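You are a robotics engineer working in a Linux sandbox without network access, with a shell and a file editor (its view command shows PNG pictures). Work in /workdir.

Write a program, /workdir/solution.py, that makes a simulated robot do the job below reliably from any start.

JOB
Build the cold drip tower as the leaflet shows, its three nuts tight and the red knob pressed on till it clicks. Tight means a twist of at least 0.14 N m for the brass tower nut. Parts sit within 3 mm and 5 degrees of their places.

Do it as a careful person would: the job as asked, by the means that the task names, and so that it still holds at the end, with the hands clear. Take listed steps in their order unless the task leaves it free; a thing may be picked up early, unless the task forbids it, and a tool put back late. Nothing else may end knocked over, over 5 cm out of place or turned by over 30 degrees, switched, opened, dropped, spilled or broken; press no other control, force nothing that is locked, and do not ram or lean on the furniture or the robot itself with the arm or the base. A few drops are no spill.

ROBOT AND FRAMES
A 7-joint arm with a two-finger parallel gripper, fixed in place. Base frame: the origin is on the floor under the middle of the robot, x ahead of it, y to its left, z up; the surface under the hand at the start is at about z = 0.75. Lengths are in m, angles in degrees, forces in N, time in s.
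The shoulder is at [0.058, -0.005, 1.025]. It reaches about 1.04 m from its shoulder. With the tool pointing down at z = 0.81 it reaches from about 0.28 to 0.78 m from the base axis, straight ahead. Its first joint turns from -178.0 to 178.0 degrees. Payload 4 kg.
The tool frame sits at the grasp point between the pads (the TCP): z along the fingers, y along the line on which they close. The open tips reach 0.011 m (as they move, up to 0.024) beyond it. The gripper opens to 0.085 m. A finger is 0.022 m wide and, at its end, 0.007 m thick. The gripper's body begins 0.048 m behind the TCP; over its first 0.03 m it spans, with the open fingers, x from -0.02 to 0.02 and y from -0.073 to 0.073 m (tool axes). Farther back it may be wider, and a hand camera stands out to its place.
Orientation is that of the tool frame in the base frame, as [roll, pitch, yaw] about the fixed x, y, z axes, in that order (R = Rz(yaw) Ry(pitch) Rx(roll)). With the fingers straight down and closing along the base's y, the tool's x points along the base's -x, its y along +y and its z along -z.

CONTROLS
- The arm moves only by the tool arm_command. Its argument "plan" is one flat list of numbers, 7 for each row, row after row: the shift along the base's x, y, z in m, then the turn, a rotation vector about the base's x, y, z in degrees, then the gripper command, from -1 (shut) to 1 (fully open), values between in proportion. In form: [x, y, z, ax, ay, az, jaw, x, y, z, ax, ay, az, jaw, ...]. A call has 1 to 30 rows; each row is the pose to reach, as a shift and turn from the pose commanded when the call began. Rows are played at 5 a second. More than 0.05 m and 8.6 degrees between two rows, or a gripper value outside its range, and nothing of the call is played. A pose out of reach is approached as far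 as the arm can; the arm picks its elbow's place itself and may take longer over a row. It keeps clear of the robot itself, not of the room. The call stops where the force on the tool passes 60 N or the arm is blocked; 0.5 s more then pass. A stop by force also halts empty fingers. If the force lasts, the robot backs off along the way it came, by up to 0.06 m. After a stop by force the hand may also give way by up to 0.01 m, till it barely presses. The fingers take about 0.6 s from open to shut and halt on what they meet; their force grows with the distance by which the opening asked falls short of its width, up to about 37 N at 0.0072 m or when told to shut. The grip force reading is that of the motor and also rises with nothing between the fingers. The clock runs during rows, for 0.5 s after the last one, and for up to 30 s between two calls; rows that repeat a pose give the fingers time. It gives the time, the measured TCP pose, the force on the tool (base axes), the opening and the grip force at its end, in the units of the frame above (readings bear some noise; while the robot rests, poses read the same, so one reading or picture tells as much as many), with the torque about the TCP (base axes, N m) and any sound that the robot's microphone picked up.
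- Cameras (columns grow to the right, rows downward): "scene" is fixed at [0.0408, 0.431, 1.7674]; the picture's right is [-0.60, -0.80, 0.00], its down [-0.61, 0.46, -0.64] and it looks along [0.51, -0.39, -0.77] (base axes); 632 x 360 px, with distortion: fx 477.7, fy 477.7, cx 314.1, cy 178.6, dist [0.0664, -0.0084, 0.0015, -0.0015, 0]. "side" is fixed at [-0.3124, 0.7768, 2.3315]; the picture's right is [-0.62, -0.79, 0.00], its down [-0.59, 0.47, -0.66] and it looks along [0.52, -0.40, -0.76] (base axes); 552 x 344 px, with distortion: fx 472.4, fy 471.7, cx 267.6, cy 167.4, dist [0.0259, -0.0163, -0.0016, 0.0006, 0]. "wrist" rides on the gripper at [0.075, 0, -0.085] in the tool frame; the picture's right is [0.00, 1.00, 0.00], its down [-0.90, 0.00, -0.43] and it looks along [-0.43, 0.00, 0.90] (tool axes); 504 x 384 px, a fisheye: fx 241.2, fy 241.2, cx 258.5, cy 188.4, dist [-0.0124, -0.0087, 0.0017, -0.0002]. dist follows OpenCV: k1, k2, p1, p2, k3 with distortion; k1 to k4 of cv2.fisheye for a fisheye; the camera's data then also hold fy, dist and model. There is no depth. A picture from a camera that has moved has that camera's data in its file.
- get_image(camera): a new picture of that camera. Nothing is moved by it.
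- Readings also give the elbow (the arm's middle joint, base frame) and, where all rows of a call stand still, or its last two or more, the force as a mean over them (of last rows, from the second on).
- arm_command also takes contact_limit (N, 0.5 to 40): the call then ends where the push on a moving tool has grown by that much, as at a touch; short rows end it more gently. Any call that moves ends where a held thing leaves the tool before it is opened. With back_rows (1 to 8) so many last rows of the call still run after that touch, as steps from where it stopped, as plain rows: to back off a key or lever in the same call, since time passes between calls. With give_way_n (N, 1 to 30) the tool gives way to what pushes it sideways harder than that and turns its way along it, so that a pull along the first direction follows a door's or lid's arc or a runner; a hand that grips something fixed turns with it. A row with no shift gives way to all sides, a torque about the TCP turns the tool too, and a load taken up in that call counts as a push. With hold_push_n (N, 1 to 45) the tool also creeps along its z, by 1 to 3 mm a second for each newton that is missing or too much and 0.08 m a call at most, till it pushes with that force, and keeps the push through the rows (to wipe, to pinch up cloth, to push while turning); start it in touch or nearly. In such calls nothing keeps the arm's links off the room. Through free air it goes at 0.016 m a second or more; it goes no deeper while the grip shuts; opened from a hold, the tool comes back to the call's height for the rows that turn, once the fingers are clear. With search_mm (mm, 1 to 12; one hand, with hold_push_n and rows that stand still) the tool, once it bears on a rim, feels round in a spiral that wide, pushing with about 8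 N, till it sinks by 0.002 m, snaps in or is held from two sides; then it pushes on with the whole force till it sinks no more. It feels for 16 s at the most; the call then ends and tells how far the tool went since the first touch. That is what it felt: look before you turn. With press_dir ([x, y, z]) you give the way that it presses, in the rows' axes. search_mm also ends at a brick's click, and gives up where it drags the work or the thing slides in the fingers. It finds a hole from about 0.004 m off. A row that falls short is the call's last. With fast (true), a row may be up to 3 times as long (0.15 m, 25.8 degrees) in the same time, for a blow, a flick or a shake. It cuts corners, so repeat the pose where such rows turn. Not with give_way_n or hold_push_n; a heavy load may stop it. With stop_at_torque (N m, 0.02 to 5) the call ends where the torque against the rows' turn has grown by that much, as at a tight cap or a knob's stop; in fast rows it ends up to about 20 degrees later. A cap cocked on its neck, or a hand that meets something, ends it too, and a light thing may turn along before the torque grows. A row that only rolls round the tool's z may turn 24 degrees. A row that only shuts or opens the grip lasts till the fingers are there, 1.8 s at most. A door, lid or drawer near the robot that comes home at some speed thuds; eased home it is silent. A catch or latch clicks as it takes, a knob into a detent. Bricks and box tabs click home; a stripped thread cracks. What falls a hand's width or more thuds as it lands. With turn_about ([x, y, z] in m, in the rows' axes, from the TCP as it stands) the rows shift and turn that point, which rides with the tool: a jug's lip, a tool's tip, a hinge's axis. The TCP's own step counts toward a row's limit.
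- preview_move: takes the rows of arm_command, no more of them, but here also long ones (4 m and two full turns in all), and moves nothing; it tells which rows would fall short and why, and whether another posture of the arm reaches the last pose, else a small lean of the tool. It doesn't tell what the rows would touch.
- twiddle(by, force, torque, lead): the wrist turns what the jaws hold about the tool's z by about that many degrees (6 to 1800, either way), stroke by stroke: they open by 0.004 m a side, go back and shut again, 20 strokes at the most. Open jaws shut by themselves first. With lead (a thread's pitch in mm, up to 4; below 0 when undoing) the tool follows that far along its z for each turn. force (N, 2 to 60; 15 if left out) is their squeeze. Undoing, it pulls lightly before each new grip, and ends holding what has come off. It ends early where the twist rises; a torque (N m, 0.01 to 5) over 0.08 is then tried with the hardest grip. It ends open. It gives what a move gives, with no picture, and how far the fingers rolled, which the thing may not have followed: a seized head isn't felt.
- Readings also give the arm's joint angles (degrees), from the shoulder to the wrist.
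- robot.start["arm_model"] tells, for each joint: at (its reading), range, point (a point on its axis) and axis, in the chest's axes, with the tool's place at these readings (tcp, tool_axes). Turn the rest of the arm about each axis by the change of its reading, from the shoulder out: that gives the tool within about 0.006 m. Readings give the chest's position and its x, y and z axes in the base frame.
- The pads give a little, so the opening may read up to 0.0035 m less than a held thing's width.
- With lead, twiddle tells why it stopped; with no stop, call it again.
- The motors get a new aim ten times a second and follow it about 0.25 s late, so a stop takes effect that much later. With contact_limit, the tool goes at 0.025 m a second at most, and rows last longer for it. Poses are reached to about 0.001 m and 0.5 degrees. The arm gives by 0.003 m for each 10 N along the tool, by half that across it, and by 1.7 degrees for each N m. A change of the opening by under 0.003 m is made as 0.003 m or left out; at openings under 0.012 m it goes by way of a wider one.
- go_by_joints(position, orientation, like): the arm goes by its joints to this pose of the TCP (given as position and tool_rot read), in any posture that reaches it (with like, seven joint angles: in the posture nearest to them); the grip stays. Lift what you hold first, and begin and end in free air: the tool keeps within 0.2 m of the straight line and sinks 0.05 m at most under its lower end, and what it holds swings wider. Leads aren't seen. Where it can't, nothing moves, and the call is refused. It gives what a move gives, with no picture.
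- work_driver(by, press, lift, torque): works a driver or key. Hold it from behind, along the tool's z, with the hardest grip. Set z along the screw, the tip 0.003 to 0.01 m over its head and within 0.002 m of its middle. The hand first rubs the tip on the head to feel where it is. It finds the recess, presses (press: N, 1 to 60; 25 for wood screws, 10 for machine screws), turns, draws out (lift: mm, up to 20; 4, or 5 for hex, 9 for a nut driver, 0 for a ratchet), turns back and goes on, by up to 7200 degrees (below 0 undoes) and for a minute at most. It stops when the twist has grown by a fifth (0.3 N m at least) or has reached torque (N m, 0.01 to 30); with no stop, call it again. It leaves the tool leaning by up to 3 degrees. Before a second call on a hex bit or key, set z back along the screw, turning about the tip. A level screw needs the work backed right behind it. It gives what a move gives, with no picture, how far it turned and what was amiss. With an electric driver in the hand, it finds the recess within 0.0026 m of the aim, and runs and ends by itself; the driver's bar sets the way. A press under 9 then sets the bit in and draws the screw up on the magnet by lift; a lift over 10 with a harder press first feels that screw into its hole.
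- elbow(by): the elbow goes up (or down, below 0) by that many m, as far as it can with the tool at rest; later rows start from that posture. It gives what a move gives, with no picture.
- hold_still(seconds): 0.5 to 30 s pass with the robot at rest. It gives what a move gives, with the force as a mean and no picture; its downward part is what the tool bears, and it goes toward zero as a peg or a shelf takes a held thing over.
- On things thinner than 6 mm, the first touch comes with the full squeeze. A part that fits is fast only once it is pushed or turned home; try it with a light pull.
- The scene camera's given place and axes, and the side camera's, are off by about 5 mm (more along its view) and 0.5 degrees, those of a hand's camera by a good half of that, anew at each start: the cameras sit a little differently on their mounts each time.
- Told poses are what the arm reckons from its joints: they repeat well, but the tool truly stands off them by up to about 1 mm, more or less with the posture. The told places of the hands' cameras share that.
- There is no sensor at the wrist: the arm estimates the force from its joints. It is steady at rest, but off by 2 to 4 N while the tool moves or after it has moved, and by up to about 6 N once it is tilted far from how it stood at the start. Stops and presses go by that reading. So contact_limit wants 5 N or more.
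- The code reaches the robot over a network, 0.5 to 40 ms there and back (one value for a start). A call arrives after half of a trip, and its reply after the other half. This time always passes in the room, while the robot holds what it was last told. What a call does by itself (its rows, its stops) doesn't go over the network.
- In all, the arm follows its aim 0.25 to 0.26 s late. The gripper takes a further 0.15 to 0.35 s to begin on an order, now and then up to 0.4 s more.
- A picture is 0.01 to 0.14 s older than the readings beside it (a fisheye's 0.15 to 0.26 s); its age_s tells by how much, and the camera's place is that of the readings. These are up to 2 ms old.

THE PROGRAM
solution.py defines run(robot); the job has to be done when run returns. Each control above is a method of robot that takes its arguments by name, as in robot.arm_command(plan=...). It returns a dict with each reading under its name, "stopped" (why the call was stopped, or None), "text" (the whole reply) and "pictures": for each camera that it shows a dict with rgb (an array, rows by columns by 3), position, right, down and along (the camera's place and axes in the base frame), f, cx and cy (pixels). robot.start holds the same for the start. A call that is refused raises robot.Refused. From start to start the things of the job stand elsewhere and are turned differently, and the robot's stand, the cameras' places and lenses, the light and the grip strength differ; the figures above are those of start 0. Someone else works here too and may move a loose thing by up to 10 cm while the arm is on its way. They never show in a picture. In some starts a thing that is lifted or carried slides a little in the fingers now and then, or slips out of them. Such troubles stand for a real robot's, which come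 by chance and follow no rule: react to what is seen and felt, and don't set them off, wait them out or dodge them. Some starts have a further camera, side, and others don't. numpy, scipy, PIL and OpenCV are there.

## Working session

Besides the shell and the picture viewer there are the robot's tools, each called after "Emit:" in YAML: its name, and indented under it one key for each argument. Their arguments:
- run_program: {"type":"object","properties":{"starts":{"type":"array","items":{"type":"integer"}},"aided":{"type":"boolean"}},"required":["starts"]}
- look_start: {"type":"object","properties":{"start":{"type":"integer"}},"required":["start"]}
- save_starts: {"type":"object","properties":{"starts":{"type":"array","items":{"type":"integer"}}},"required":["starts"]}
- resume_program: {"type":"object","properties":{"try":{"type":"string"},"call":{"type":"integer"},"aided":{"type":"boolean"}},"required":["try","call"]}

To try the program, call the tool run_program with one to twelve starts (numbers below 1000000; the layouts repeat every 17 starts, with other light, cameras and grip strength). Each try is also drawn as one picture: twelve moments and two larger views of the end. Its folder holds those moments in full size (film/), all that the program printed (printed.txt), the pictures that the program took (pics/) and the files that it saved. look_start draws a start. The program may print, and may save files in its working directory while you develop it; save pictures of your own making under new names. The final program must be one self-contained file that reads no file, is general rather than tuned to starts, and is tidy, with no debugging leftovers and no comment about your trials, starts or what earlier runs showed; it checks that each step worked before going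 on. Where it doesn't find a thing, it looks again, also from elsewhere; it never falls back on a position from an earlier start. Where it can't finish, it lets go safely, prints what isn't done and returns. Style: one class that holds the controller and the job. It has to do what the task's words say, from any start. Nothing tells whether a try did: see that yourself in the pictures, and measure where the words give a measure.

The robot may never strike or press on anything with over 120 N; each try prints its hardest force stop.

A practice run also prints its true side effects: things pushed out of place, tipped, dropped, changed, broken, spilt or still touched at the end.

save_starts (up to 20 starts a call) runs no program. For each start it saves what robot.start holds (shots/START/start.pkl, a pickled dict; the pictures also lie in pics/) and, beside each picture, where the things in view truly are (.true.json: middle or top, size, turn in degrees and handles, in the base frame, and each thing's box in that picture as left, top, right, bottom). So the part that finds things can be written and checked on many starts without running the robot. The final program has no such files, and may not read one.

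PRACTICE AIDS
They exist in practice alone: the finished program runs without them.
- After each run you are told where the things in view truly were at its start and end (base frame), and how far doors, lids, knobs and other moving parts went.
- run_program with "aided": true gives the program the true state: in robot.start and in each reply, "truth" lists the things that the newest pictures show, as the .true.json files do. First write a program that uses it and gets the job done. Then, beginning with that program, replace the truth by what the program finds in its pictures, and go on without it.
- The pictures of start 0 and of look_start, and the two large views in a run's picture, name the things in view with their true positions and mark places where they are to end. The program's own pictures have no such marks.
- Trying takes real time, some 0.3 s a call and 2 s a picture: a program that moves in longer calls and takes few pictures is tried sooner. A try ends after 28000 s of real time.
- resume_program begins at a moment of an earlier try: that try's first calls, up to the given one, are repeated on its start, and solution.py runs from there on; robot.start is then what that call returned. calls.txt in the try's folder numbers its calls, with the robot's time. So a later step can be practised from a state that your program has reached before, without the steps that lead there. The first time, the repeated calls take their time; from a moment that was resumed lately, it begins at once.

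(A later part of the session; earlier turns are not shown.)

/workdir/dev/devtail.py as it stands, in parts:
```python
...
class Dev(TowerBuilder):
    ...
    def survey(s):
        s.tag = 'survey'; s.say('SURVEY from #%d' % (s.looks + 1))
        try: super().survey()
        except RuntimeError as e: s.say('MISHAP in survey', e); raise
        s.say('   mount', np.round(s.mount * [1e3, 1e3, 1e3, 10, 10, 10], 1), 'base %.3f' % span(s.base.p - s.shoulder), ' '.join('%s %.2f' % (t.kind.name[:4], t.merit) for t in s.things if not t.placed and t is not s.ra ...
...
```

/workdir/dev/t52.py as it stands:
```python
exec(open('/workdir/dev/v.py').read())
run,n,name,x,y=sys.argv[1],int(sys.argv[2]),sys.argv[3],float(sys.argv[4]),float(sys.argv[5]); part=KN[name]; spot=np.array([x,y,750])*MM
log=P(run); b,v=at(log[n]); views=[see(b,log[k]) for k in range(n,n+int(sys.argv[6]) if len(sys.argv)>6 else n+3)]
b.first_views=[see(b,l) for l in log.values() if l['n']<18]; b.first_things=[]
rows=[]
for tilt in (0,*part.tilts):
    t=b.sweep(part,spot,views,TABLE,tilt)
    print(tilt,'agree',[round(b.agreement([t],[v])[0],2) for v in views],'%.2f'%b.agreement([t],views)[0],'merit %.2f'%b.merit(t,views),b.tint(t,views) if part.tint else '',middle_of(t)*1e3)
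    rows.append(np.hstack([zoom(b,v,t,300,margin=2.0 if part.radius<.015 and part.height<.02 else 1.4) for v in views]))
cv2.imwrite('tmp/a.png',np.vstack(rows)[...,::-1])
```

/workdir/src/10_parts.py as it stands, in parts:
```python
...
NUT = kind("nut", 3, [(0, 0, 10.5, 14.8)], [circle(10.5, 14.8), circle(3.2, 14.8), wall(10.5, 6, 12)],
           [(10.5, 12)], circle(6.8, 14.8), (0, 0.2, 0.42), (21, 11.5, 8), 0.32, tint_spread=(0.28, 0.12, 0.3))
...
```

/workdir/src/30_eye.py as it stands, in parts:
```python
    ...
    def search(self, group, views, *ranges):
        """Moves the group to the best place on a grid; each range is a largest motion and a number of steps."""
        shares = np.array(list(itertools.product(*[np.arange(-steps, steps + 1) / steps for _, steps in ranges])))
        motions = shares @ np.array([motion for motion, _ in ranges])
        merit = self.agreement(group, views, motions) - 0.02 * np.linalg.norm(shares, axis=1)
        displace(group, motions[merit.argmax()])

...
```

```bash
cd /workdir && cat > dev/rec.sh <<'E'
#!/bin/sh
# compact recovery log
grep -E "DROP|FALLEN|MISHAP|NOTE|PICK|LOOKFOR|readings|END|Error" runs/$1/dev.txt | grep -v "dropped on purpose" | sed 's/ gap.*//; s/; the commanded.*//; s/ from #/ #/; s/array//; s/ h-\?[0-9]* \[[^]]*\]//g; s/ readings \([a-z ]*\) [0-9]*s/ \1:/; s/MISHAP in survey.*//; s/FALLEN found/FOUND/; s/\. / /g; s/\.\]/]/g; s/TRUE-EST/T-E/' | tr -s ' ' | cut -c1-${2:-130} | awk '{k=$2; if(k!="DROP"&&k!="FALLEN"&&k!="PICK"&&k!="END"){$1=""; printf " |%s",$0} else printf "\n%s",$0}'; echo
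E
chmod +x dev/rec.sh; for s in 5 8; do echo "== $s"; dev/rec.sh 033_start$s 100; done
```

```text
== 5

 84 PICK nut [ 274.4 -712.5] lean 15
 131 DROP nut [ 53.8 -416.3 888.9] tilt 55
 194 FALLEN ('nut', ([ 54., -416., 889])) #36 | LOOKFOR ['nut'] [ -77.6 -476.4] #36 | nut: | 0.81 t0 | 0.48 t51 | 0.32 t90 | 0.48 t180 | FOUND nut merit 0.81 yaw 0 [ -77.2 -475.8 757.4] tilt 0.0 | NOTE recovered nut [0, 0, 0]
 236 PICK nut [ 156.6 -452.1] lean 0
 258 DROP nut [ 158 -434.1 884.9] tilt 35
 314 FALLEN ('nut', ([ 158., -434., 885])) #56 | LOOKFOR ['nut'] [ -77.2 -476.3] #56 | nut: | 0.81 t0 | 0.47 t51 | 0.32 t90 | 0.44 t180 | FOUND nut merit 0.81 yaw 0 [ -77.4 -475.7 757.4] tilt 0.0 | LOOKFOR ['nut'] [ 166.9 -568.1] #59 | nut: | 0.84 t0 | 0.51 t51 | 0.34 t90 | 0.54 t180 | FOUND nut merit 0.84 yaw 0 [ 166.7 -567.7 757.4] tilt 0.0 | NOTE recovered nut [0, 0, 0]
 386 PICK knob [ 293.1 -561.9] lean 0
 410 DROP knob [ 152.8 -468.5 887.5] tilt 40
 469 FALLEN ('knob', ([ 154., -470., 888])) #80 | LOOKFOR ['nut'] [ -77.6 -476.5] #80 | nut: | 0.79 t0 | 0.46 t51 | 0.32 t90 | 0.47 t180 | FOUND nut merit 0.79 yaw 0 [ -77.4 -476 757.4] tilt 0.0 | LOOKFOR ['nut'] [ 166.8 -568.1] #83 | nut: | 0.84 t0 | 0.50 t51 | 0.33 t90 | 0.53 t180 | FOUND nut merit 0.84 yaw 0 [ 166.7 -567.9 757.4] tilt 0.0 | LOOKFOR ['knob'] [ 169.8 -212.7] #86 | knob: | 0.57 t0 | 0.61 t90 | 0.43 t180 | FOUND knob merit 0.61 yaw -17 [ 168.8 -213.3 759.6] tilt 90.0 | NOTE restage knob tilt 90
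 563 PICK knob [ 162.1 -211.2] lean -25 | NOTE restaged True tilt 0 [ 123.7 -415.7 750 ] | NOTE recovered knob [0]
 601 PICK nut [ 166.7 -567.9] lean 15
 624 DROP nut [ 18.5 -402.4 884.5] tilt 39
 686 FALLEN ('nut', ([ 19., -402., 884])) #112 | LOOKFOR ['nut'] [ -77.3 -476.3] #112 | nut: | 0.83 t0 | 0.46 t51 | 0.31 t90 | 0.44 t180 | FOUND nut merit 0.83 yaw 0 [ -77.5 -476 757.4] tilt 0.0 | LOOKFOR ['knob'] [ 124.3 -416.1] #115 | knob: | 0.81 t0 | 0.41 t90 | 0.65 t180 | FOUND knob merit 0.81 yaw 0 [ 123.9 -415.9 757 ] tilt 0.0 | LOOKFOR ['nut'] [ 36.1 -488.2] #118 | nut: | 0.41 t0 | 0.34 t51 | 0.55 t90 | 0.28 t180 | FOUND nut merit 0.55 yaw 19 [ 33.2 -488.2 760.5] tilt 90.0 | NOTE restage nut tilt 90
 775 PICK nut [ 26.2 -490.5] lean -35 | NOTE restaged True tilt 0 [516.1 6.2 750 ] | NOTE recovered nut [0, 0, 0]
 828 PICK filter [ 48.6 -533.6] lean 0
 855 DROP filter [ 66.3 -504.5 888.7] tilt 30
 918 FALLEN ('filter', ([ 66., -504., 889])) #145 | LOOKFOR ['nut'] [ -77.5 -476.2] #145 | nut: | 0.83 t0 | 0.44 t51 | 0.34 t90 | 0.45 t180 | FOUND nut merit 0.83 yaw 0 [ -77.5 -476 757.4] tilt 0.0 | LOOKFOR ['knob'] [ 123.9 -415.8] #148 | knob: | 0.78 t0 | 0.44 t90 | 0.60 t180 | FOUND knob merit 0.78 yaw 0 [ 123.8 -416 757 ] tilt 0.0 | LOOKFOR ['nut'] [516.8 6.4] #151 | nut: | 0.77 t0 | 0.44 t51 | 0.32 t90 | 0.45 t180 | FOUND nut merit 0.77 yaw 0 [516.8 6.1 757.4] tilt 0.0 | LOOKFOR ['filter'] [ 85.8 -468.8] #154 | filter: | 0.64 t0 | 0.21 t105 | FOUND filter merit 0.64 yaw 0 [ 85.6 -468.7 777 ] tilt 0.0 T-E [0.4 0.7 0 ] tilt 0 | NOTE recovered filter [0]
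1044 PICK nut [ -77.5 -476 ] lean 0
1067 DROP nut [ -51.9 -506.8 887.6] tilt 37
1128 FALLEN ('nut', ([ -52., -507., 888])) #175 | LOOKFOR ['knob'] [ 123.8 -415.8] #175 | knob: | 0.78 t0 | 0.45 t90 | 0.59 t180 | FOUND knob merit 0.78 yaw 0 [ 123.9 -415.9 757 ] tilt 0.0 | LOOKFOR ['nut'] [517 6.7] #178 | nut: | 0.80 t0 | 0.46 t51 | 0.32 t90 | 0.46 t180 | FOUND nut merit 0.80 yaw 0 [516.4 6.1 757.4] tilt 0.0 | LOOKFOR ['filter'] [ 86.4 -469 ] #181 | filter: | 0.62 t0 | 0.21 t105 | FOUND filter merit 0.62 yaw 0 [ 85.4 -468.9 777 ] tilt 0.0 T-E [0.6 0.9 0 ] tilt 0 | LOOKFOR ['nut'] [ 26.8 -571.5] #184 | nut: | 0.34 t0 | 0.36 t51 | 0.50 t90 | 0.27 t180 | FOUND nut merit 0.50 yaw 57 [ 25 -573 760.5] tilt 90.0 | NOTE restage nut tilt 90
1248 PICK nut [ 21 -579.2] lean -25 | NOTE restaged True tilt 0 [635.9 -23.4 750 ] | NOTE recovered nut [0, 0, 0]
1298 PICK pillar [ 549.3 -207.9] lean 0
1325 DROP pillar [544.5 33.6 889.5] tilt 27
1386 FALLEN ('pillar', ([545., 34., 889])) #210 | LOOKFOR ['knob'] [ 124.2 -415.8] #210 | knob: | 0.79 t0 | 0.45 t90 | 0.61 t180 | FOUND knob merit 0.79 yaw 0 [ 123.9 -416.1 757 ] tilt 0.0 | LOOKFOR ['nut'] [517 6.5] #213 | nut: | 0.81 t0 | 0.48 t51 | 0.34 t90 | 0.45 t180 | FOUND nut merit 0.81 yaw 0 [516.9 6.1 757.4] tilt 0.0 | LOOKFOR ['filter'] [ 86.4 -468.8] #216 | filter: | 0.63 t0 | 0.19 t105 | FOUND filter merit 0.63 yaw 0 [ 85.5 -468.8 777 ] tilt 0.0 T-E [0.5 0.8 0 ] tilt 0 | LOOKFOR ['nut'] [637.2 -23.4] #219 | nut: | 0.80 t0 | 0.48 t51 | 0.31 t90 | 0.49 t180 | FOUND nut merit 0.80 yaw 0 [637.2 -23.6 757.4] tilt 0.0 | LOOKFOR ['pillar'] [624 36] #222 | pillar: | 0.06 t0 | 0.70 t90 | FOUND pillar merit 0.70 yaw -1 [633 43.9 758.7] tilt 90.0 T-E [-0 0.1 -0.7] tilt 90 | NOTE restage pillar tilt 90
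1530 PICK pillar [583 44.5] lean -5 | NOTE restaged True tilt 0 [ -26.7 -521.9 750 ] | NOTE recovered pillar [0, 0, 0, 0, 0, 0]
1584 PICK needle [ 466.7 -267.3] lean 0
1611 DROP needle [ 408.7 -254 910.1] tilt 33
1676 FALLEN ('needle', ([ 409., -254., 910])) #249 | LOOKFOR ['knob'] [ 123.8 -415.7] #249 | knob: | 0.78 t0 | 0.43 t90 | 0.59 t180 | FOUND knob merit 0.78 yaw 0 [ 123.9 -416 757 ] tilt 0.0 | LOOKFOR ['nut'] [516.8 6.4] #252 | nut: | 0.80 t0 | 0.44 t51 | 0.33 t90 | 0.46 t180 | FOUND nut merit 0.80 yaw 0 [516.6 6.1 757.4] tilt 0.0 | LOOKFOR ['filter'] [ 86.9 -468.5] #255 | filter: | 0.64 t0 | 0.17 t105 | FOUND filter merit 0.64 yaw 0 [ 85.6 -468.9 777 ] tilt 0.0 T-E [0.4 0.9 0 ] tilt 0 | LOOKFOR ['nut'] [637.1 -23.3] #258 | nut: | 0.82 t0 | 0.48 t51 | 0.33 t90 | 0.47 t180 | FOUND nut merit 0.82 yaw 0 [637 -23.8 757.4] tilt 0.0 | LOOKFOR ['pillar'] [ -26.6 -523.4] #261 | pillar: | 0.78 t0 | 0.31 t90 | FOUND pillar merit 0.78 yaw 0 [ -26.6 -522.8 800 ] tilt 0.0 T-E [ 0.6 -0.2 0 ] tilt 0 | LOOKFOR ['needle'] [ 492 -360] #264 | needle: | -0.11 t0 | 0.55 t92 | 0.43 t97 | -0.06 t0 | -0.02 t9 | 0.47 t92 | 0.42 t97 | -0.05 t0 | FOUND needle merit 0.55 yaw 24 [ 513 -344.2 755.4] tilt 92.0 T-E [-1 0.2 0.6] tilt 93 | NOTE restage needle tilt 92
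1852 PICK needle [ 467.3 -364.4] lean -6 | NOTE restaged True tilt 0 [ 467.4 -267.5 762 ] | NOTE recovered needle [0]
1915 END real 1558
== 8

 77 PICK nut [ 567.4 -179.4] lean 0
 123 DROP nut [ 451.8 -404.3 882.1] tilt 26
 185 FALLEN ('nut', ([ 452., -404., 882])) #36 | LOOKFOR ['nut'] [ 390 -343.3] #36 | nut: | 0.84 t0 | 0.57 t51 | 0.33 t90 | 0.24 t86 | 0.52 t180 | FOUND nut merit 0.84 yaw 0 [ 389.7 -343.1 757.4] tilt 0.0 | NOTE recovered nut [0, 0, 0]
 225 PICK nut [ 590.4 -370.4] lean 0
 246 DROP nut [ 494.7 -354.6 882.6] tilt 27
 307 FALLEN ('nut', ([ 494., -356., 883])) #56 | LOOKFOR ['nut'] [ 389.9 -343.2] #56 | nut: | 0.83 t0 | 0.56 t51 | 0.35 t90 | 0.53 t180 | FOUND nut merit 0.83 yaw 0 [ 389.8 -342.9 757.4] tilt 0.0 | LOOKFOR ['nut'] [ 333.8 -236.4] #59 | nut: | 0.39 t0 | 0.40 t51 | 0.50 t90 | 0.40 t180 | FOUND nut merit 0.50 yaw 169 [ 334.9 -238 760.5] tilt 90.0 | NOTE restage nut tilt 90
 367 PICK nut [ 342.2 -239.4] lean -25 | NOTE restaged True tilt 0 [ 375.9 -466.1 750 ] | NOTE recovered nut [0, 0, 0]
 423 PICK knob [ 640 -513] lean 30
 447 DROP knob [ 493.1 -337.1 886.6] tilt 55
 511 FALLEN ('knob', ([ 493., -337., 886])) #86 | LOOKFOR ['nut'] [ 390.2 -343.2] #86 | nut: | 0.84 t0 | 0.57 t51 | 0.34 t90 | 0.50 t180 | FOUND nut merit 0.84 yaw 0 [ 389.6 -343 757.4] tilt 0.0 | LOOKFOR ['nut'] [ 376.4 -466.4] #89 | nut: | 0.86 t0 | 0.48 t51 | 0.33 t90 | 0.51 t180 | FOUND nut merit 0.86 yaw 0 [ 376.3 -466.1 757.4] tilt 0.0 | LOOKFOR ['knob'] [470.9 -41.7] #92 | knob: | 0.65 t0 | 0.41 t90 | 0.64 t180 | FOUND knob merit 0.65 yaw 0 [471.7 -41.7 757 ] tilt 0.0 | NOTE recovered knob [0]
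 624 PICK nut [482 119.8] lean 15
 653 DROP nut [336.2 327.3 890.7] tilt 55
 712 FALLEN ('nut', ([336., 327., 890])) #113 | LOOKFOR ['nut'] [ 390 -343.2] #113 | nut: | 0.81 t0 | 0.57 t51 | 0.32 t90 | 0.52 t180 | FOUND nut merit 0.81 yaw 0 [ 389.8 -343 757.4] tilt 0.0 | LOOKFOR ['nut'] [ 376.3 -466.4] #116 | nut: | 0.85 t0 | 0.51 t51 | 0.33 t90 | 0.51 t180 | FOUND nut merit 0.85 yaw 0 [ 376.4 -465.9 757.4] tilt 0.0 | LOOKFOR ['knob'] [471.2 -41.7] #119 | knob: | 0.65 t0 | 0.27 t90 | 0.62 t180 | FOUND knob merit 0.65 yaw 0 [471.7 -41.8 757 ] tilt 0.0 | LOOKFOR ['nut'] [387.2 152.6] #123 | nut: | 0.36 t0 | 0.40 t51 | 0.56 t90 | 0.26 t180 | FOUND nut merit 0.56 yaw -3 [384.7 152.6 760.5] tilt 90.0 | NOTE restage nut tilt 90
 851 PICK nut [377.3 152.9] lean -25 | NOTE restaged True tilt 0 [365.1 407.6 750 ] | NOTE recovered nut [0, 0, 0]
 893 PICK filter [ 470.4 -161.6] lean 0 | MISHAP the filter is not between the fingers
 970 FALLEN None #148 | LOOKFOR ['nut'] [ 390 -343.3] #148 | nut: | 0.83 t0 | 0.55 t51 | 0.34 t90 | 0.50 t180 | FOUND nut merit 0.83 yaw 0 [ 389.9 -343.1 757.4] tilt 0.0 | LOOKFOR ['nut'] [ 376.2 -466.4] #151 | nut: | 0.84 t0 | 0.51 t51 | 0.33 t90 | 0.54 t180 | FOUND nut merit 0.84 yaw 0 [ 376.5 -466 757.4] tilt 0.0 | LOOKFOR ['knob'] [470.8 -42.2] #154 | knob: | 0.65 t0 | 0.34 t90 | 0.64 t180 | FOUND knob merit 0.65 yaw 0 [471.4 -41.7 757 ] tilt 0.0 | LOOKFOR ['nut'] [364.2 408.8] #158 | nut: | 0.81 t0 | 0.50 t51 | 0.33 t90 | 0.52 t180 | FOUND nut merit 0.81 yaw 0 [364.6 408.2 757.4] tilt 0.0
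1113 PICK filter [ 404.3 -114.5] lean 0
1146 DROP filter [ 443.6 -254.2 895.8] tilt 36
1206 FALLEN ('filter', ([ 444., -254., 896])) #179 | LOOKFOR ['nut'] [ 389.9 -343.2] #179 | nut: | 0.82 t0 | 0.55 t51 | 0.34 t90 | 0.51 t180 | FOUND nut merit 0.82 yaw 0 [ 389.8 -343 757.4] tilt 0.0 | LOOKFOR ['nut'] [ 376.2 -466.6] #182 | nut: | 0.85 t0 | 0.53 t51 | 0.33 t90 | 0.51 t180 | FOUND nut merit 0.85 yaw 0 [ 376.3 -465.8 757.4] tilt 0.0 | LOOKFOR ['knob'] [471.2 -41.6] #185 | knob: | 0.66 t0 | 0.28 t90 | 0.64 t180 | FOUND knob merit 0.66 yaw 0 [471.7 -41.7 757 ] tilt 0.0 | LOOKFOR ['nut'] [364.1 408.6] #189 | nut: | 0.84 t0 | 0.48 t51 | 0.34 t90 | 0.52 t180 | FOUND nut merit 0.84 yaw 0 [364.6 408.3 757.4] tilt 0.0 | LOOKFOR ['filter'] [ 348 -186] #192 | filter: | 0.06 t0 | 0.59 t105 | FOUND filter merit 0.59 yaw -45 [ 381.4 -197.2 762.5] tilt 105.0 T-E [ 0.6 0.2 -0.5] tilt 105 | NOTE restage filter tilt 105
1383 PICK filter [ 362.8 -178.8] lean -23 | NOTE restaged True tilt 0 [ 433 -194.7 750 ] | NOTE recovered filter [0]
1427 PICK nut [364.6 408.3] lean 0
1461 DROP nut [449.8 403.3 883.4] tilt 28
1522 FALLEN ('nut', ([450., 403., 884])) #218 | LOOKFOR ['nut'] [ 389.9 -343.3] #218 | nut: | 0.85 t0 | 0.55 t51 | 0.34 t90 | 0.50 t180 | FOUND nut merit 0.85 yaw 0 [ 389.8 -342.9 757.4] tilt 0.0 | LOOKFOR ['nut'] [ 376.3 -466.5] #221 | nut: | 0.83 t0 | 0.51 t51 | 0.34 t90 | 0.49 t180 | FOUND nut merit 0.83 yaw 0 [ 376.4 -465.7 757.4] tilt 0.0 | LOOKFOR ['knob'] [471.2 -41.5] #224 | knob: | 0.66 t0 | 0.40 t90 | 0.64 t180 | FOUND knob merit 0.66 yaw 0 [471.5 -41.8 757 ] tilt 0.0 | LOOKFOR ['filter'] [ 433.3 -193.7] #228 | filter: | 0.63 t0 | 0.11 t105 | FOUND filter merit 0.63 yaw 0 [ 433 -193.9 777 ] tilt 0.0 T-E [-0 -0.1 0 ] tilt 0 | LOOKFOR ['nut'] [492 410.4] #231 | nut: | 0.41 t0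 | 0.46 t51 | 0.55 t90 | 0.35 t180 | FOUND nut merit 0.55 yaw 101 [492.3 409.2 760.5] tilt 90.0 | NOTE restage nut tilt 90
1681 PICK nut [493.7 401.9] lean -25 | NOTE restaged True tilt 0 [437.2 438.3 750 ] | NOTE recovered nut [0, 0, 0]
1717 PICK pillar [607 218.6] lean 0
1742 DROP pillar [345.3 400.4 890.9] tilt 28
1812 FALLEN ('pillar', ([346., 400., 891])) #258 | LOOKFOR ['nut'] [ 389.9 -343.1] #258 | nut: | 0.80 t0 | 0.54 t51 | 0.33 t90 | 0.52 t180 | FOUND nut merit 0.80 yaw 0 [ 389.8 -342.9 757.4] tilt 0.0 | LOOKFOR ['nut'] [ 376.1 -466.2] #261 | nut: | 0.84 t0 | 0.48 t51 | 0.32 t90 | 0.50 t180 | FOUND nut merit 0.84 yaw 0 [ 376.4 -465.9 757.4] tilt 0.0 | LOOKFOR ['knob'] [471.1 -41.6] #264 | knob: | 0.65 t0 | 0.43 t90 | 0.62 t180 | FOUND knob merit 0.65 yaw 0 [471.9 -41.5 757 ] tilt 0.0 | LOOKFOR ['filter'] [ 433.4 -193.6] #268 | filter: | 0.61 t0 | 0.15 t105 | FOUND filter merit 0.61 yaw 0 [ 433 -194.2 777 ] tilt 0.0 T-E [0 0.2 0 ] tilt 0 | LOOKFOR ['nut'] [437 439.3] #271 | nut: | 0.84 t0 | 0.51 t51 | 0.33 t90 | 0.53 t180 | FOUND nut merit 0.84 yaw 0 [437.2 438.8 757.4] tilt 0.0 | LOOKFOR ['pillar'] [356 454] #274 | pillar: | 0.08 t0 | 0.74 t90 | FOUND pillar merit 0.74 yaw 106 [358.5 480.4 758.7] tilt 90.0 T-E [ 0.5 -0.4 -0.7] tilt 90 | NOTE restage pillar tilt 90
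2003 PICK pillar [372.6 432.4] lean -5 | NOTE restaged True tilt 0 [330.3 359.4 750 ] | NOTE recovered pillar [0, 0, 0, 0, 0, 0]
2043 PICK needle [568 124.7] lean 0
2067 DROP needle [525.8 104.7 903.3] tilt 26
2126 FALLEN ('needle', ([526., 105., 903])) #300 | LOOKFOR ['nut'] [ 390 -343.2] #300 | nut: | 0.84 t0 | 0.54 t51 | 0.33 t90 | 0.50 t180 | FOUND nut merit 0.84 yaw 0 [ 389.9 -342.8 757.4] tilt 0.0 | LOOKFOR ['nut'] [ 376.4 -466.4] #303 | nut: | 0.85 t0 | 0.50 t51 | 0.36 t90 | 0.51 t180 | FOUND nut merit 0.85 yaw 0 [ 376.5 -466 757.4] tilt 0.0 | LOOKFOR ['knob'] [471.3 -41.7] #306 | knob: | 0.64 t0 | 0.41 t90 | 0.63 t180 | FOUND knob merit 0.64 yaw 0 [471.5 -41.7 757 ] tilt 0.0 | LOOKFOR ['filter'] [ 433.4 -193.9] #310 | filter: | 0.64 t0 | 0.15 t105 | FOUND filter merit 0.64 yaw 0 [ 433 -194.2 777 ] tilt 0.0 T-E [-0 0.2 0 ] tilt 0 | LOOKFOR ['nut'] [436.9 439.5] #313 | nut: | 0.84 t0 | 0.51 t51 | 0.36 t90 | 0.51 t180 | FOUND nut merit 0.84 yaw 0 [437.2 438.8 757.4] tilt 0.0 | LOOKFOR ['pillar'] [329.8 360.6] #316 | pillar: | 0.81 t0 | 0.27 t90 | FOUND pillar merit 0.81 yaw 0 [330.2 360.1 800 ] tilt 0.0 T-E [-0.2 -0.1 0 ] tilt 0 | LOOKFOR ['needle'] [610 136] #319 | needle: | -0.11 t0 | LOOKFOR ['needle'] [556 96] #322 | needle: | -0.06 t0 | -0.08 t12 | -0.11 t0 | -0.05 t14 | 0.18 t92 | LOOKFOR ['needle'] [545.5 114 ] #325 | needle: | -0.12 t0 | -0.13 t0 | -0.11 t7 | 0.15 t92 | LOOKFOR ['needle'] [538 36] #328 | needle: | -0.01 t0 | 0.03 t6 | -0.14 t92 | -0.22 t92 | -0.03 t0 | 0.02 t13 | -0.00 t92 | -0.05 | LOOKFOR ['needle'] [500 126] #331 | needle: | -0.15 t0 | -0.16 t0 | 0.02 t10 | 0.10 t92 | | MISHAP the needle that fell is not to be seen
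2500 FALLEN ('needle', ([526., 105., 903])) #348 | LOOKFOR ['nut'] [ 389.9 -343.3] #348 | nut: | 0.83 t0 | 0.55 t51 | 0.34 t90 | 0.52 t180 | FOUND nut merit 0.83 yaw 0 [ 389.7 -343.1 757.4] tilt 0.0 | LOOKFOR ['nut'] [ 376.3 -466.4] #351 | nut: | 0.84 t0 | 0.50 t51 | 0.32 t90 | 0.51 t180 | FOUND nut merit 0.84 yaw 0 [ 376.3 -465.9 757.4] tilt 0.0 | LOOKFOR ['knob'] [471.1 -41.6] #354 | knob: | 0.65 t0 | 0.42 t90 | 0.63 t180 | FOUND knob merit 0.65 yaw 0 [471.3 -41.6 757 ] tilt 0.0 | LOOKFOR ['filter'] [ 433.3 -193.9] #358 | filter: | 0.61 t0 | 0.11 t105 | FOUND filter merit 0.61 yaw 0 [ 432.9 -194.1 777 ] tilt 0.0 T-E [0.1 0.1 0 ] tilt 0 | LOOKFOR ['nut'] [437.1 439.2] #361 | nut: | 0.84 t0 | 0.50 t51 | 0.35 t90 | 0.53 t180 | FOUND nut merit 0.84 yaw 0 [437.4 438.7 757.4] tilt 0.0 | LOOKFOR ['pillar'] [330 360.6] #364 | pillar: | 0.82 t0 | 0.29 t90 | FOUND pillar merit 0.82 yaw 0 [330.4 360.2 800 ] tilt 0.0 T-E [-0.4 -0.2 0 ] tilt 0 | LOOKFOR ['needle'] [610 136] #367 | needle: | -0.12 t0 | LOOKFOR ['needle'] [556 96] #370 | needle: | -0.03 t0 | -0.04 t2 | -0.11 t0 | -0.05 t9 | 0.16 t92 | LOOKFOR ['needle'] [545.5 114 ] #373 | needle: | -0.12 t0 | -0.13 t0 | -0.07 t7 | 0.16 t92 | LOOKFOR ['needle'] [538 36] #376 | needle: | -0.03 t92 | -0.14 t90 | -0.14 t0 | 0.04 t9 | -0.01 t92 | -0.12 t112 | LOOKFOR ['needle'] [500 126] #379 | needle: | -0.04 t0 | -0.15 t0 | -0.07 t12 | 0.05 t92 | | MISHAP the needle that fell is not to be seen
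2820 END real 2179
```

```bash
cd /workdir && cat > dev/rec.py <<'E'
import sys,re
seen=[]; 
for run in sys.argv[1:]:
    print('==',run); out=[]; pend=[]
    for l in open('/workdir/runs/%s/dev.txt'%run):
        if not re.search('DROP|FALLEN|MISHAP|NOTE|PICK|LOOKFOR|readings|END|Error|HOP T|HOP F|NUT',l) or 'on purpose' in l or 'MISHAP in survey' in l: continue
        t,l=l.strip().split(None,1); l=re.sub(r' gap.*|; the commanded.*| h-?\d+ \[[^]]*\]|readings |\d+s |array|merit |yaw -?\d+ ','',l); l=re.sub(r'(\d\d)\.\d*',r'\1',l); l=re.sub(r'\s+',' ',l).replace('[ ','[').replace('from #','#').replace(' | ',' ')
        if l.startswith('LOOKFOR'): out+=pend; pend=[l.replace("'",'')]; continue
        if pend and re.match(r'[a-z ]+ -?\d',l): pend.append(l[:70]); continue
        if l.startswith('FALLEN found'):
            m=re.search(r'found ([a-z ]+) \S+ \[([^]]*)\] tilt (\d+)',l); key=(m[1],m[3],[float(x) for x in m[2].split()[:2]])
            if any(k[:2]==key[:2] and abs(k[2][0]-key[2][0])+abs(k[2][1]-key[2][1])<5 for k in seen): pend=[]; continue
            seen.append(key); l=l.replace('FALLEN found','=>')
        out+=pend; pend=[]
        out.append(('\n'+t+' ' if l[:4] in('DROP','PICK','END ') or l.startswith('FALLEN') else '')+l[:110])
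    print(' | '.join(out+pend).replace('| \n','\n'))
E
python3 dev/rec.py 033_start1 033_start3
```

```text
== 033_start1

74 PICK nut [265 -659] lean 0 
119 DROP nut [45 -433 886] tilt 37 
182 FALLEN ('nut', ([46, -434, 886])) #36 | LOOKFOR [nut] [-42 -464] #36 | nut 0.54 t0 0.38 t51 0.29 t90 0.64 t180 | => nut 0.64 [-43 -463 757] tilt 180 | NOTE restage nut tilt 180 
218 PICK nut [-43 -463] lean -45 | NOTE restaged True tilt 90 [516 0.3 760] | NOTE restage nut tilt 90 
261 PICK nut [516 0.3] lean -25 | NOTE restaged True tilt 0 [515 -0.6 750 ] | NOTE recovered nut [0, 0, 0] 
310 PICK nut [329 -306] lean 0 
338 DROP nut [139 -423 886] tilt 41 
397 FALLEN ('nut', ([140, -423, 886])) #68 | LOOKFOR [nut] [516 0.1] #68 | nut -0.15 t0 0.09 t51 0.24 t90 -0.11 t180 | LOOKFOR [nut] [332 -300] #71 | nut -0.20 t51 -0.18 t90 -0.40 t93 -0.27 t180 | LOOKFOR [nut] [264 -498] #74 | nut 1s | LOOKFOR [nut] [139 -428] #78 | nut -0.26 t0 -0.15 t51 -0.25 t90 -0.21 t180 | LOOKFOR [nut] [232 -452] #81 | nut 0.26 t101 | LOOKFOR [nut] [218 -518] #84 | nut 1s | MISHAP the nut that fell is not to be seen 
715 FALLEN ('nut', ([140, -423, 886])) #101 | LOOKFOR [nut] [539 -58] #101 | nut 0.77 t0 0.43 t51 0.32 t90 0.43 t180 | => nut 0.77 [538 -59 757] tilt 0.0 | LOOKFOR [nut, knob] [332 -300] #104 | nut -0.17 t47 -0.15 t90 -0.26 t180 | knob -0.21 t0 -0.20 t180 | LOOKFOR [nut, knob] [264 -498] #107 | nut 1s | knob 1s | LOOKFOR [nut, knob] [139 -428] #111 | nut -0.28 t0 -0.20 t51 -0.25 t90 -0.30 t180 | knob -0.19 t0 -0.18 t90 -0.21 t180 | LOOKFOR [nut, knob] [232 -452] #114 | nut 0.18 t88 | knob 1s | LOOKFOR [nut, knob] [540 -48] #117 | nut 0.16 t0 0.31 t51 0.23 t90 0.02 t180 | knob 0.34 t0 0.27 t90 0.07 t180 | MISHAP the nut that fell is not to be seen 
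949 PICK nut [367 -579] lean 0 
977 DROP nut [125 -420 889] tilt 48 
1032 FALLEN ('nut', ([125, -421, 890])) #137 | LOOKFOR [nut] [374 -572] #140 | nut -0.21 t0 0.09 t51 -0.09 t55 -0.20 t90 -0.33 t102 -0.20 t180 | LOOKFOR [nut] [266 -494] #143 | nut 1s | LOOKFOR [nut] [127 -425] #147 | nut -0.31 t0 -0.30 t51 -0.24 t90 -0.31 t180 | LOOKFOR [nut] [248 -444] #150 | nut -0.04 t91 | LOOKFOR [nut] [224 -522] #153 | nut 0.02 t100 | MISHAP the nut that fell is not to be seen 
1377 FALLEN ('nut', ([125, -421, 890])) #170 | LOOKFOR [nut] [374 -572] #173 | nut -0.20 t0 0.09 t51 -0.14 t90 -0.25 t180 | LOOKFOR [nut] [266 -494] #176 | nut 1s | LOOKFOR [nut] [127 -425] #180 | nut -0.31 t0 -0.24 t51 -0.25 t90 -0.26 t180 | LOOKFOR [nut] [248 -444] #183 | nut -0.04 t13 | LOOKFOR [nut] [224 -522] #186 | nut 1s | MISHAP the nut that fell is not to be seen 
1633 PICK filter [185 -805 ] lean 30 
1673 DROP filter [70 -443 897 ] tilt 50 
1751 FALLEN ('filter', ([70, -443, 897])) #207 | LOOKFOR [filter] [937 185] #210 | filter 0.28 t0 0.21 t105 | LOOKFOR [nut] [172 -506] #212 | nut -0.05 t0 -0.17 t51 -0.24 t90 -0.07 t180 | LOOKFOR [nut] [144 -548] #215 | nut -0.04 t51 -0.14 t90 -0.08 t180 | LOOKFOR [nut] [51 -450] #218 | nut -0.31 t0 0.01 t51 -0.28 t90 -0.27 t180 | LOOKFOR [nut] [148 -462] #221 | nut -0.12 t0 -0.04 t51 -0.04 t90 -0.11 t180 | LOOKFOR [nut] [170 -862] #224 | nut -0.16 t0 -0.08 t51 0.08 t90 -0.18 t180 | NOTE recovered filter [0] 
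1921 PICK nut [538 -58] lean 0 
1950 DROP nut [524 -50 886] tilt 40 
2008 FALLEN ('nut', ([524, -51, 887])) #243 | LOOKFOR [filter, nut] [590 78] #243 | filter 0.06 t0 0.21 t105 | nut 0.34 t0 0.42 t51 0.45 t90 0.31 t180 | => nut 0.45 [590 79 760] tilt 90 | LOOKFOR [filter, nut] [186 -794] #246 | filter -0.06 t0 0.07 t105 | nut -0.23 t0 -0.17 t51 -0.17 t90 -0.21 t180 | LOOKFOR [filter, nut] [529 -50] #249 | filter 0.03 t0 0.20 t105 | nut -0.27 t0 0.01 t51 -0.29 t90 -0.25 t180 | LOOKFOR [filter, nut] [170 -858] #252 | filter 0.04 t0 0.23 t105 | nut -0.10 t0 0.17 t51 0.05 t90 -0.08 t180 | LOOKFOR [filter, nut] [104 -508] #254 | filter -0.09 t0 -0.10 t16 0.35 t105 | nut -0.19 t0 -0.05 t51 -0.07 t90 -0.13 t180 | MISHAP the nut that fell is not to be seen 
2207 FALLEN ('nut', ([524, -51, 887])) #271 | LOOKFOR [filter, nut, knob] [588 70] #274 | filter 0.09 t0 -0.15 t13 0.19 t105 0.02 t100 | nut 1s | knob 1s | LOOKFOR [filter, nut, knob] [186 -794] #277 | filter -0.03 t0 0.07 t105 | nut -0.19 t0 -0.18 t51 -0.23 t90 -0.20 t180 | knob -0.22 t0 -0.20 t90 -0.19 t180 | LOOKFOR [filter, nut, knob] [529 -50] #280 | filter 0.02 t0 0.21 t105 | nut -0.31 t0 -0.04 t51 -0.27 t90 -0.28 t180 | knob -0.18 t0 -0.00 t90 -0.24 t180 | LOOKFOR [filter, nut, knob] [168 -858] #283 | filter 0.02 t0 0.26 t105 | nut -0.09 t0 0.05 t51 -0.10 t90 -0.08 t180 | knob -0.11 t0 -0.09 t90 -0.03 t180 | LOOKFOR [filter, nut, knob] [106 -508] #285 | filter 0.12 t0 -0.09 t2 0.53 t105 | nut -0.21 t0 -0.16 t51 -0.15 t90 -0.14 t180 | knob 0.02 t0 -0.12 t90 -0.05 t180 | => filter 0.53 [152 -503 762] tilt 105 TRUE-EST [-0.2 1.2 -0.5] tilt 105 | MISHAP the nut that fell is not to be seen 
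2387 PICK pillar [485 -217] lean 0 
2412 DROP pillar [430 -52 893] tilt 31 
2468 FALLEN ('pillar', ([430, -53, 894])) #305 | LOOKFOR [pillar, nut] [528 -36] #311 | pillar -0.04 t0 0.73 t90 | nut -0.26 t0 0.22 t51 0.19 t90 -0.25 t180 | => pillar 0.73 [517 -48 758] tilt 90 TRUE-EST [-0.1 0.9 -0.7] tilt 90 | LOOKFOR [nut] [478 -42] #314 | nut -0.13 t0 -0.06 t18 0.16 t51 0.12 t57 -0.07 t90 -0.29 t180 -0.34 t1 | LOOKFOR [nut] [456 -51] #317 | nut 0.09 t51 0.01 t59 0.15 t90 | LOOKFOR [nut] [470 -258] #320 | nut -0.09 t57 -0.02 t0 | LOOKFOR [nut] [468 -198] #323 | nut -0.06 t87 0.02 t0 -0.02 t51 0.11 t65 | NOTE restage pillar tilt 90 
2662 PICK pillar [467 -53] lean -5 | NOTE restaged True tilt 0 [59 -419 750 ] | NOTE recovered pillar [0, 0, 0, 0, 0, 0] 
2716 PICK needle [386 -236] lean 0 
2747 DROP needle [307 -221 928 ] tilt 48 
2804 FALLEN ('needle', ([307, -222, 928])) #349 | LOOKFOR [pillar] [60 -420] #355 | pillar 0.80 t0 0.32 t90 | => pillar 0.80 [59 -420 800 ] tilt 0.0 TRUE-EST [0.4 0.3 0. ] tilt 0 | LOOKFOR [needle, nut] [356 -380] #358 | needle 0.13 t0 0.52 t92 0.39 t92 0.44 t87 | nut 0.27 t90 0.21 t96 0.19 t180 0.02 t175 -0.14 t0 -0.07 t51 0.24 t90  | => needle 0.52 [370 -378 755] tilt 92 TRUE-EST [1.2 1.4 0.6] tilt 93 | LOOKFOR [nut] [410 -358] #361 | nut -0.01 t61 -0.11 t98 -0.09 t0 0.07 t51 0.06 t67 -0.01 t90 -0.09 t18 | LOOKFOR [nut] [344 -228] #364 | nut -0.07 t90 | LOOKFOR [nut] [366 -216] #367 | nut 0.00 t90 | LOOKFOR [nut] [350 -308] #370 | nut -0.16 t0 0.17 t90 0.08 t90 0.13 t180 | NOTE restage needle tilt 92 | NOTE restaged False tilt 92 [324 -398 757] | NOTE restage needle tilt 92 | NOTE restaged False tilt 92 [324 -398 757] | NOTE restage needle tilt 92 | NOTE restaged False tilt 92 [324 -398 757] | NOTE recovered needle [92] 
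3064 END real 2336
== 033_start3

85 PICK nut [305 -485] lean 0 
129 DROP nut [169 -409 887] tilt 46 
181 FALLEN ('nut', ([170, -410, 887])) #35 | LOOKFOR [nut] [308 -478] #35 | nut 1s | LOOKFOR [nut] [32 -454] #38 | nut -0.12 t0 -0.01 t51 -0.13 t90 -0.23 t180 | LOOKFOR [nut] [170 -414] #41 | nut -0.11 t0 -0.27 t51 -0.20 t90 -0.26 t180 | LOOKFOR [nut] [2. -504] #44 | nut -0.20 t0 -0.18 t51 -0.12 t90 -0.21 t180 | LOOKFOR [nut] [172 -178] #47 | nut -0.17 t0 -0.13 t51 0.08 t90 0.06 t180 | MISHAP the nut that fell is not to be seen 
373 FALLEN ('nut', ([170, -410, 887])) #63 | LOOKFOR [nut] [308 -478] #63 | nut 1s | LOOKFOR [nut] [48 -466] #66 | nut -0.23 t0 -0.16 t51 -0.09 t90 -0.20 t180 | LOOKFOR [nut] [170 -414] #69 | nut -0.29 t0 -0.22 t51 -0.22 t90 -0.27 t180 | LOOKFOR [nut] [166 -590] #72 | nut 1s | LOOKFOR [nut] [154 -196] #75 | nut 0.11 t0 -0.04 t51 0.16 t90 0.09 t180 | MISHAP the nut that fell is not to be seen 
514 PICK nut [362 -357] lean 0 
539 DROP nut [281 -401 887] tilt 43 
600 FALLEN ('nut', ([281, -401, 888])) #96 | LOOKFOR [nut] [249 -460] #96 | nut 0.46 t0 0.39 t51 0.59 t90 0.28 t180 | => nut 0.59 [250 -459 760] tilt 90 | LOOKFOR [nut] [370 -352] #99 | nut -0.15 t0 -0.13 t51 -0.15 t90 -0.18 t105 -0.21 t180 | LOOKFOR [nut] [264 -446] #102 | nut 1s | LOOKFOR [nut] [281 -405] #105 | nut -0.22 t51 -0.27 t43 0.18 t90 -0.08 t71 -0.25 t180 | LOOKFOR [nut] [418 -368] #108 | nut 0.11 t51 0.06 t57 -0.15 t83 -0.09 t18 0.06 t51 0.06 t64 -0.02 t90  | LOOKFOR [nut] [238 -314] #110 | nut 1s | MISHAP the nut that fell is not to be seen 
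825 FALLEN ('nut', ([281, -401, 888])) #126 | LOOKFOR [nut] [370 -352] #129 | nut -0.05 t51 -0.13 t90 -0.29 t67 -0.25 t180 | LOOKFOR [nut] [264 -446] #132 | nut 1s | LOOKFOR [nut] [281 -405] #135 | nut -0.19 t51 -0.20 t47 0.18 t90 -0.26 t180 | LOOKFOR [nut] [418 -368] #138 | nut 0.09 t51 0.00 t59 -0.08 t20 0.05 t51 0.16 t64 -0.03 t90 -0.08 t102 | LOOKFOR [nut] [324 -332] #140 | nut -0.18 t0 -0.12 t51 -0.22 t90 -0.16 t180 | MISHAP the nut that fell is not to be seen 
1011 PICK knob [341 -521 ] lean 0 
1036 DROP knob [24 -565 882] tilt 24 
1094 FALLEN ('knob', ([24, -567, 883])) #161 | LOOKFOR [knob] [-54 -448] #164 | knob 0.81 t0 0.48 t90 0.62 t180 | => knob 0.81 [-54 -448 757 ] tilt 0.0 | LOOKFOR [nut] [-38 -446] #167 | nut 1s | LOOKFOR [nut] [350 -518] #170 | nut 0.11 t51 0.18 t94 | LOOKFOR [nut] [23 -569] #173 | nut -0.20 t0 -0.22 t51 -0.21 t90 -0.22 t180 | LOOKFOR [nut] [256 -440] #176 | nut 1s | LOOKFOR [nut] [8. -426] #179 | nut -0.09 t0 -0.17 t51 -0.10 t90 -0.08 t180 | NOTE recovered knob [0] 
1288 PICK nut [129 -581] lean 0 
1309 DROP nut [121 -522 884 ] tilt 31 
1367 FALLEN ('nut', ([122, -523, 884])) #200 | LOOKFOR [nut] [79 -514] #206 | nut 0.60 t0 0.42 t51 0.32 t90 0.69 t180 | => nut 0.69 [78 -514 757] tilt 180 | LOOKFOR [nut] [566 -604] #209 | nut 0.27 t0 0.38 t51 0.38 t90 0.20 t180 | => nut 0.38 [605 -615 760] tilt 90 | NOTE restage nut tilt 90 
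1466 PICK nut [256 -454] lean -25 | NOTE restaged True tilt 0 [-33 -572 750 ] | NOTE restage nut tilt 180 
1506 PICK nut [78 -514] lean -45 | NOTE restaged True tilt 90 [83 -520 760] | NOTE restage nut tilt 90 
1546 PICK nut [612 -619] lean -25 | MISHAP the nut is not where it was seen 
1612 FALLEN None #236 | LOOKFOR [nut] [-32 -572] #236 | nut 0.83 t0 0.54 t51 0.35 t90 0.52 t180 | => nut 0.83 [-33 -572 757] tilt 0.0 | LOOKFOR [nut] [78 -515 ] #242 | nut 0.39 t0 0.41 t51 0.56 t90 0.31 t180 | => nut 0.56 [78 -515 760] tilt 90 | LOOKFOR [nut] [610 -612] #245 | nut 0.27 t0 0.38 t51 0.38 t90 0.20 t180 | => nut 0.38 [628 -635 759] tilt 51 | NOTE restage nut tilt 90 
1706 PICK nut [83 -520] lean -25 | NOTE restaged True tilt 0 [78 -513 750 ] | NOTE restage nut tilt 51 | NOTE restaged False tilt 51 [634 -636 755] | NOTE restage nut tilt 51 | NOTE restaged False tilt 51 [634 -636 755] | NOTE restage nut tilt 51 | NOTE restaged False tilt 51 [634 -636 755] | NOTE recovered nut [0, 0, 51] 
1756 PICK filter [322 -627] lean 0 
1792 DROP filter [278 -433 890] tilt 34 
1849 FALLEN ('filter', ([278, -432, 891])) #270 | LOOKFOR [nut] [79 -513] #276 | nut 0.83 t0 0.50 t51 0.30 t90 0.50 t180 | => nut 0.83 [78 -513 757] tilt 0.0 | LOOKFOR [nut] [628 -635] #279 | nut 0.07 t0 0.17 t51 0.07 t90 0.08 t180 | LOOKFOR [filter, nut] [264 -436] #281 | filter 0.05 t0 0.52 t105 | nut -0.19 t0 -0.10 t51 -0.12 t90 -0.13 t180 | => filter 0.52 [248 -424 762] tilt 105 TRUE-EST [-0.8 0.7 -0.5] tilt 105 | LOOKFOR [nut] [324 -604] #284 | nut -0.26 t0 0.17 t51 -0.07 t90 -0.18 t180 | LOOKFOR [nut] [278 -447] #287 | nut -0.14 t90 | LOOKFOR [nut] [262 -386] #290 | nut -0.24 t0 -0.24 t180 | LOOKFOR [nut] [136 -568] #293 | nut -0.23 t0 -0.17 t51 -0.20 t90 -0.29 t96 -0.24 t180 | NOTE restage filter tilt 105 
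2086 PICK filter [250 -450] lean -33 | NOTE restaged True tilt 0 [572 48 750 ] | NOTE recovered filter [0] 
2144 PICK nut [78 -513] lean 0 
2177 DROP nut [78 -496 885] tilt 35 
2235 FALLEN ('nut', ([79, -497, 885])) #319 | LOOKFOR [filter] [573 48] #325 | filter 0.76 t0 0.19 t105 | => filter 0.76 [573 48 777 ] tilt 0.0 TRUE-EST [-0.4 0.3 0. ] tilt 0 | LOOKFOR [nut] [-72 -671] #328 | nut 0.46 t0 0.52 t51 0.55 t90 0.33 t180 | => nut 0.55 [-73 -672 760] tilt 90 | LOOKFOR [nut] [596 -623] #330 | nut 0.26 t0 0.35 t51 0.34 t90 0.11 t180 | => nut 0.35 [632 -633 759] tilt 51 | NOTE restage nut tilt 90 
2360 PICK nut [-75 -665] lean 20 | NOTE restaged True tilt 90 [81 -520 760] | NOTE restage nut tilt 51 
2405 PICK nut [638 -634] lean 56 | MISHAP the nut is not where it was seen 
2485 FALLEN None #352 | LOOKFOR [nut] [83 -513] #361 | nut 0.29 t0 0.36 t51 0.55 t90 0.36 t180 | => nut 0.55 [81 -513 760] tilt 90 | LOOKFOR [nut] [631 -636] #364 | nut 0.05 t0 0.15 t51 0.11 t90 0.07 t180 | LOOKFOR [nut] [610 -616] #366 | nut 0.03 t0 0.11 t51 0.27 t90 -0.06 t180 | LOOKFOR [nut] [556 -660] #367 | nut -0.00 t0 0.03 t51 0.11 t90 0.10 t180 | LOOKFOR [nut] [510 -716] #368 | nut 0.21 t0 0.42 t51 -0.07 t90 0.02 t180 | => nut 0.42 [517 -721 759] tilt 51 | NOTE restage nut tilt 90 
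2654 PICK nut [81 -520] lean -25 | NOTE restaged True tilt 0 [78 -513 750 ] | NOTE restage nut tilt 51 | NOTE restaged False tilt 51 [514 -716 755] | NOTE restage nut tilt 51 | NOTE restaged False tilt 51 [514 -716 755] | NOTE restage nut tilt 51 | NOTE restaged False tilt 51 [514 -716 755] | NOTE recovered nut [0, 0, 51] 
2700 PICK pillar [520 -114] lean 0 
2741 DROP pillar [443 -6.9 902] tilt 40 
2805 FALLEN ('pillar', ([443, -7., 903])) #395 | LOOKFOR [pillar] [536 -48] #410 | pillar 0.07 t0 0.77 t90 0.18 t0 0.28 t5 | => pillar 0.77 [561 -55 758] tilt 90 TRUE-EST [-0.8 0.1 -0.7] tilt 90 | NOTE restage pillar tilt 90 
2962 PICK pillar [610 -66] lean -15 | NOTE restaged True tilt 0 [651 150 750 ] | NOTE recovered pillar [0, 0, 0, 0, 0, 0] 
3002 PICK needle [426 -153] lean 0 
3025 DROP needle [377 -139 905] tilt 29 
3078 FALLEN ('needle', ([377, -139, 905])) #436 | LOOKFOR [pillar] [652 151] #451 | pillar 0.81 t0 0.33 t90 | => pillar 0.81 [652 150 800 ] tilt 0.0 TRUE-EST [-0.3 0.2 0. ] tilt 180 | LOOKFOR [needle] [426 -190] #454 | needle -0.10 t0 -0.04 t4 -0.08 t102 -0.12 t0 0.06 t5 -0.17 t92 -0.27 t | LOOKFOR [needle] [380 -170] #457 | needle -0.15 t0 0.14 t92 0.15 t88 0.23 t92 -0.12 t76 | LOOKFOR [needle] [400 -146 ] #460 | needle -0.21 t0 0.10 t92 -0.10 t95 -0.21 t0 -0.25 t5 0.16 t92 0.01 t83 | LOOKFOR [needle] [396 -118] #463 | needle -0.13 t0 0.09 t92 0.05 t111 0.16 t92 0.16 t85 | LOOKFOR [needle] [460 -152] #466 | needle -0.13 t0 -0.18 t92 | MISHAP the needle that fell is not to be seen 
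3427 FALLEN ('needle', ([377, -139, 905])) #483 | LOOKFOR [nut] [515 -722] #495 | nut 0.10 t0 0.38 t51 -0.01 t90 0.03 t180 | => nut 0.38 [514 -725 759] tilt 51 | LOOKFOR [needle] [426 -190] #501 | needle -0.06 t0 -0.02 t4 -0.10 t0 0.06 t4 -0.19 t92 -0.26 t98 | LOOKFOR [needle] [380 -170] #504 | needle -0.16 t0 0.08 t92 0.15 t82 -0.19 t0 0.03 t15 0.22 t92 -0.10 t77 | LOOKFOR [needle] [400 -146 ] #507 | needle -0.21 t0 0.08 t92 0.12 t114 -0.21 t0 -0.30 t4 0.09 t92 0.09 t80 | LOOKFOR [needle] [396 -118] #510 | needle -0.16 t0 0.07 t92 0.06 t113 0.15 t92 -0.01 t81 | LOOKFOR [needle] [460 -152] #513 | needle -0.16 t0 -0.13 t92 | MISHAP the needle that fell is not to be seen 
3718 END real 4124
```

```bash
cd /workdir && python3 dev/t52.py 033_start8 92 knob 471 -42 4 && cp tmp/a.png tmp/b.png
```

```text
0 agree [np.float64(0.71), np.float64(0.75), np.float64(0.23), np.float64(0.64)] 0.65 merit 0.65 [-0.26  0.61  0.4 ] [471.53 -41.61 757.  ]
90 agree [np.float64(0.41), np.float64(0.43), np.float64(0.16), np.float64(0.49)] 0.41 merit 0.41 [-0.65  0.48  0.3 ] [471.29 -41.77 759.6 ]
180 agree [np.float64(0.71), np.float64(0.74), np.float64(0.26), np.float64(0.67)] 0.64 merit 0.64 [-0.53  0.46  0.28] [471.74 -41.72 757.  ]
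```

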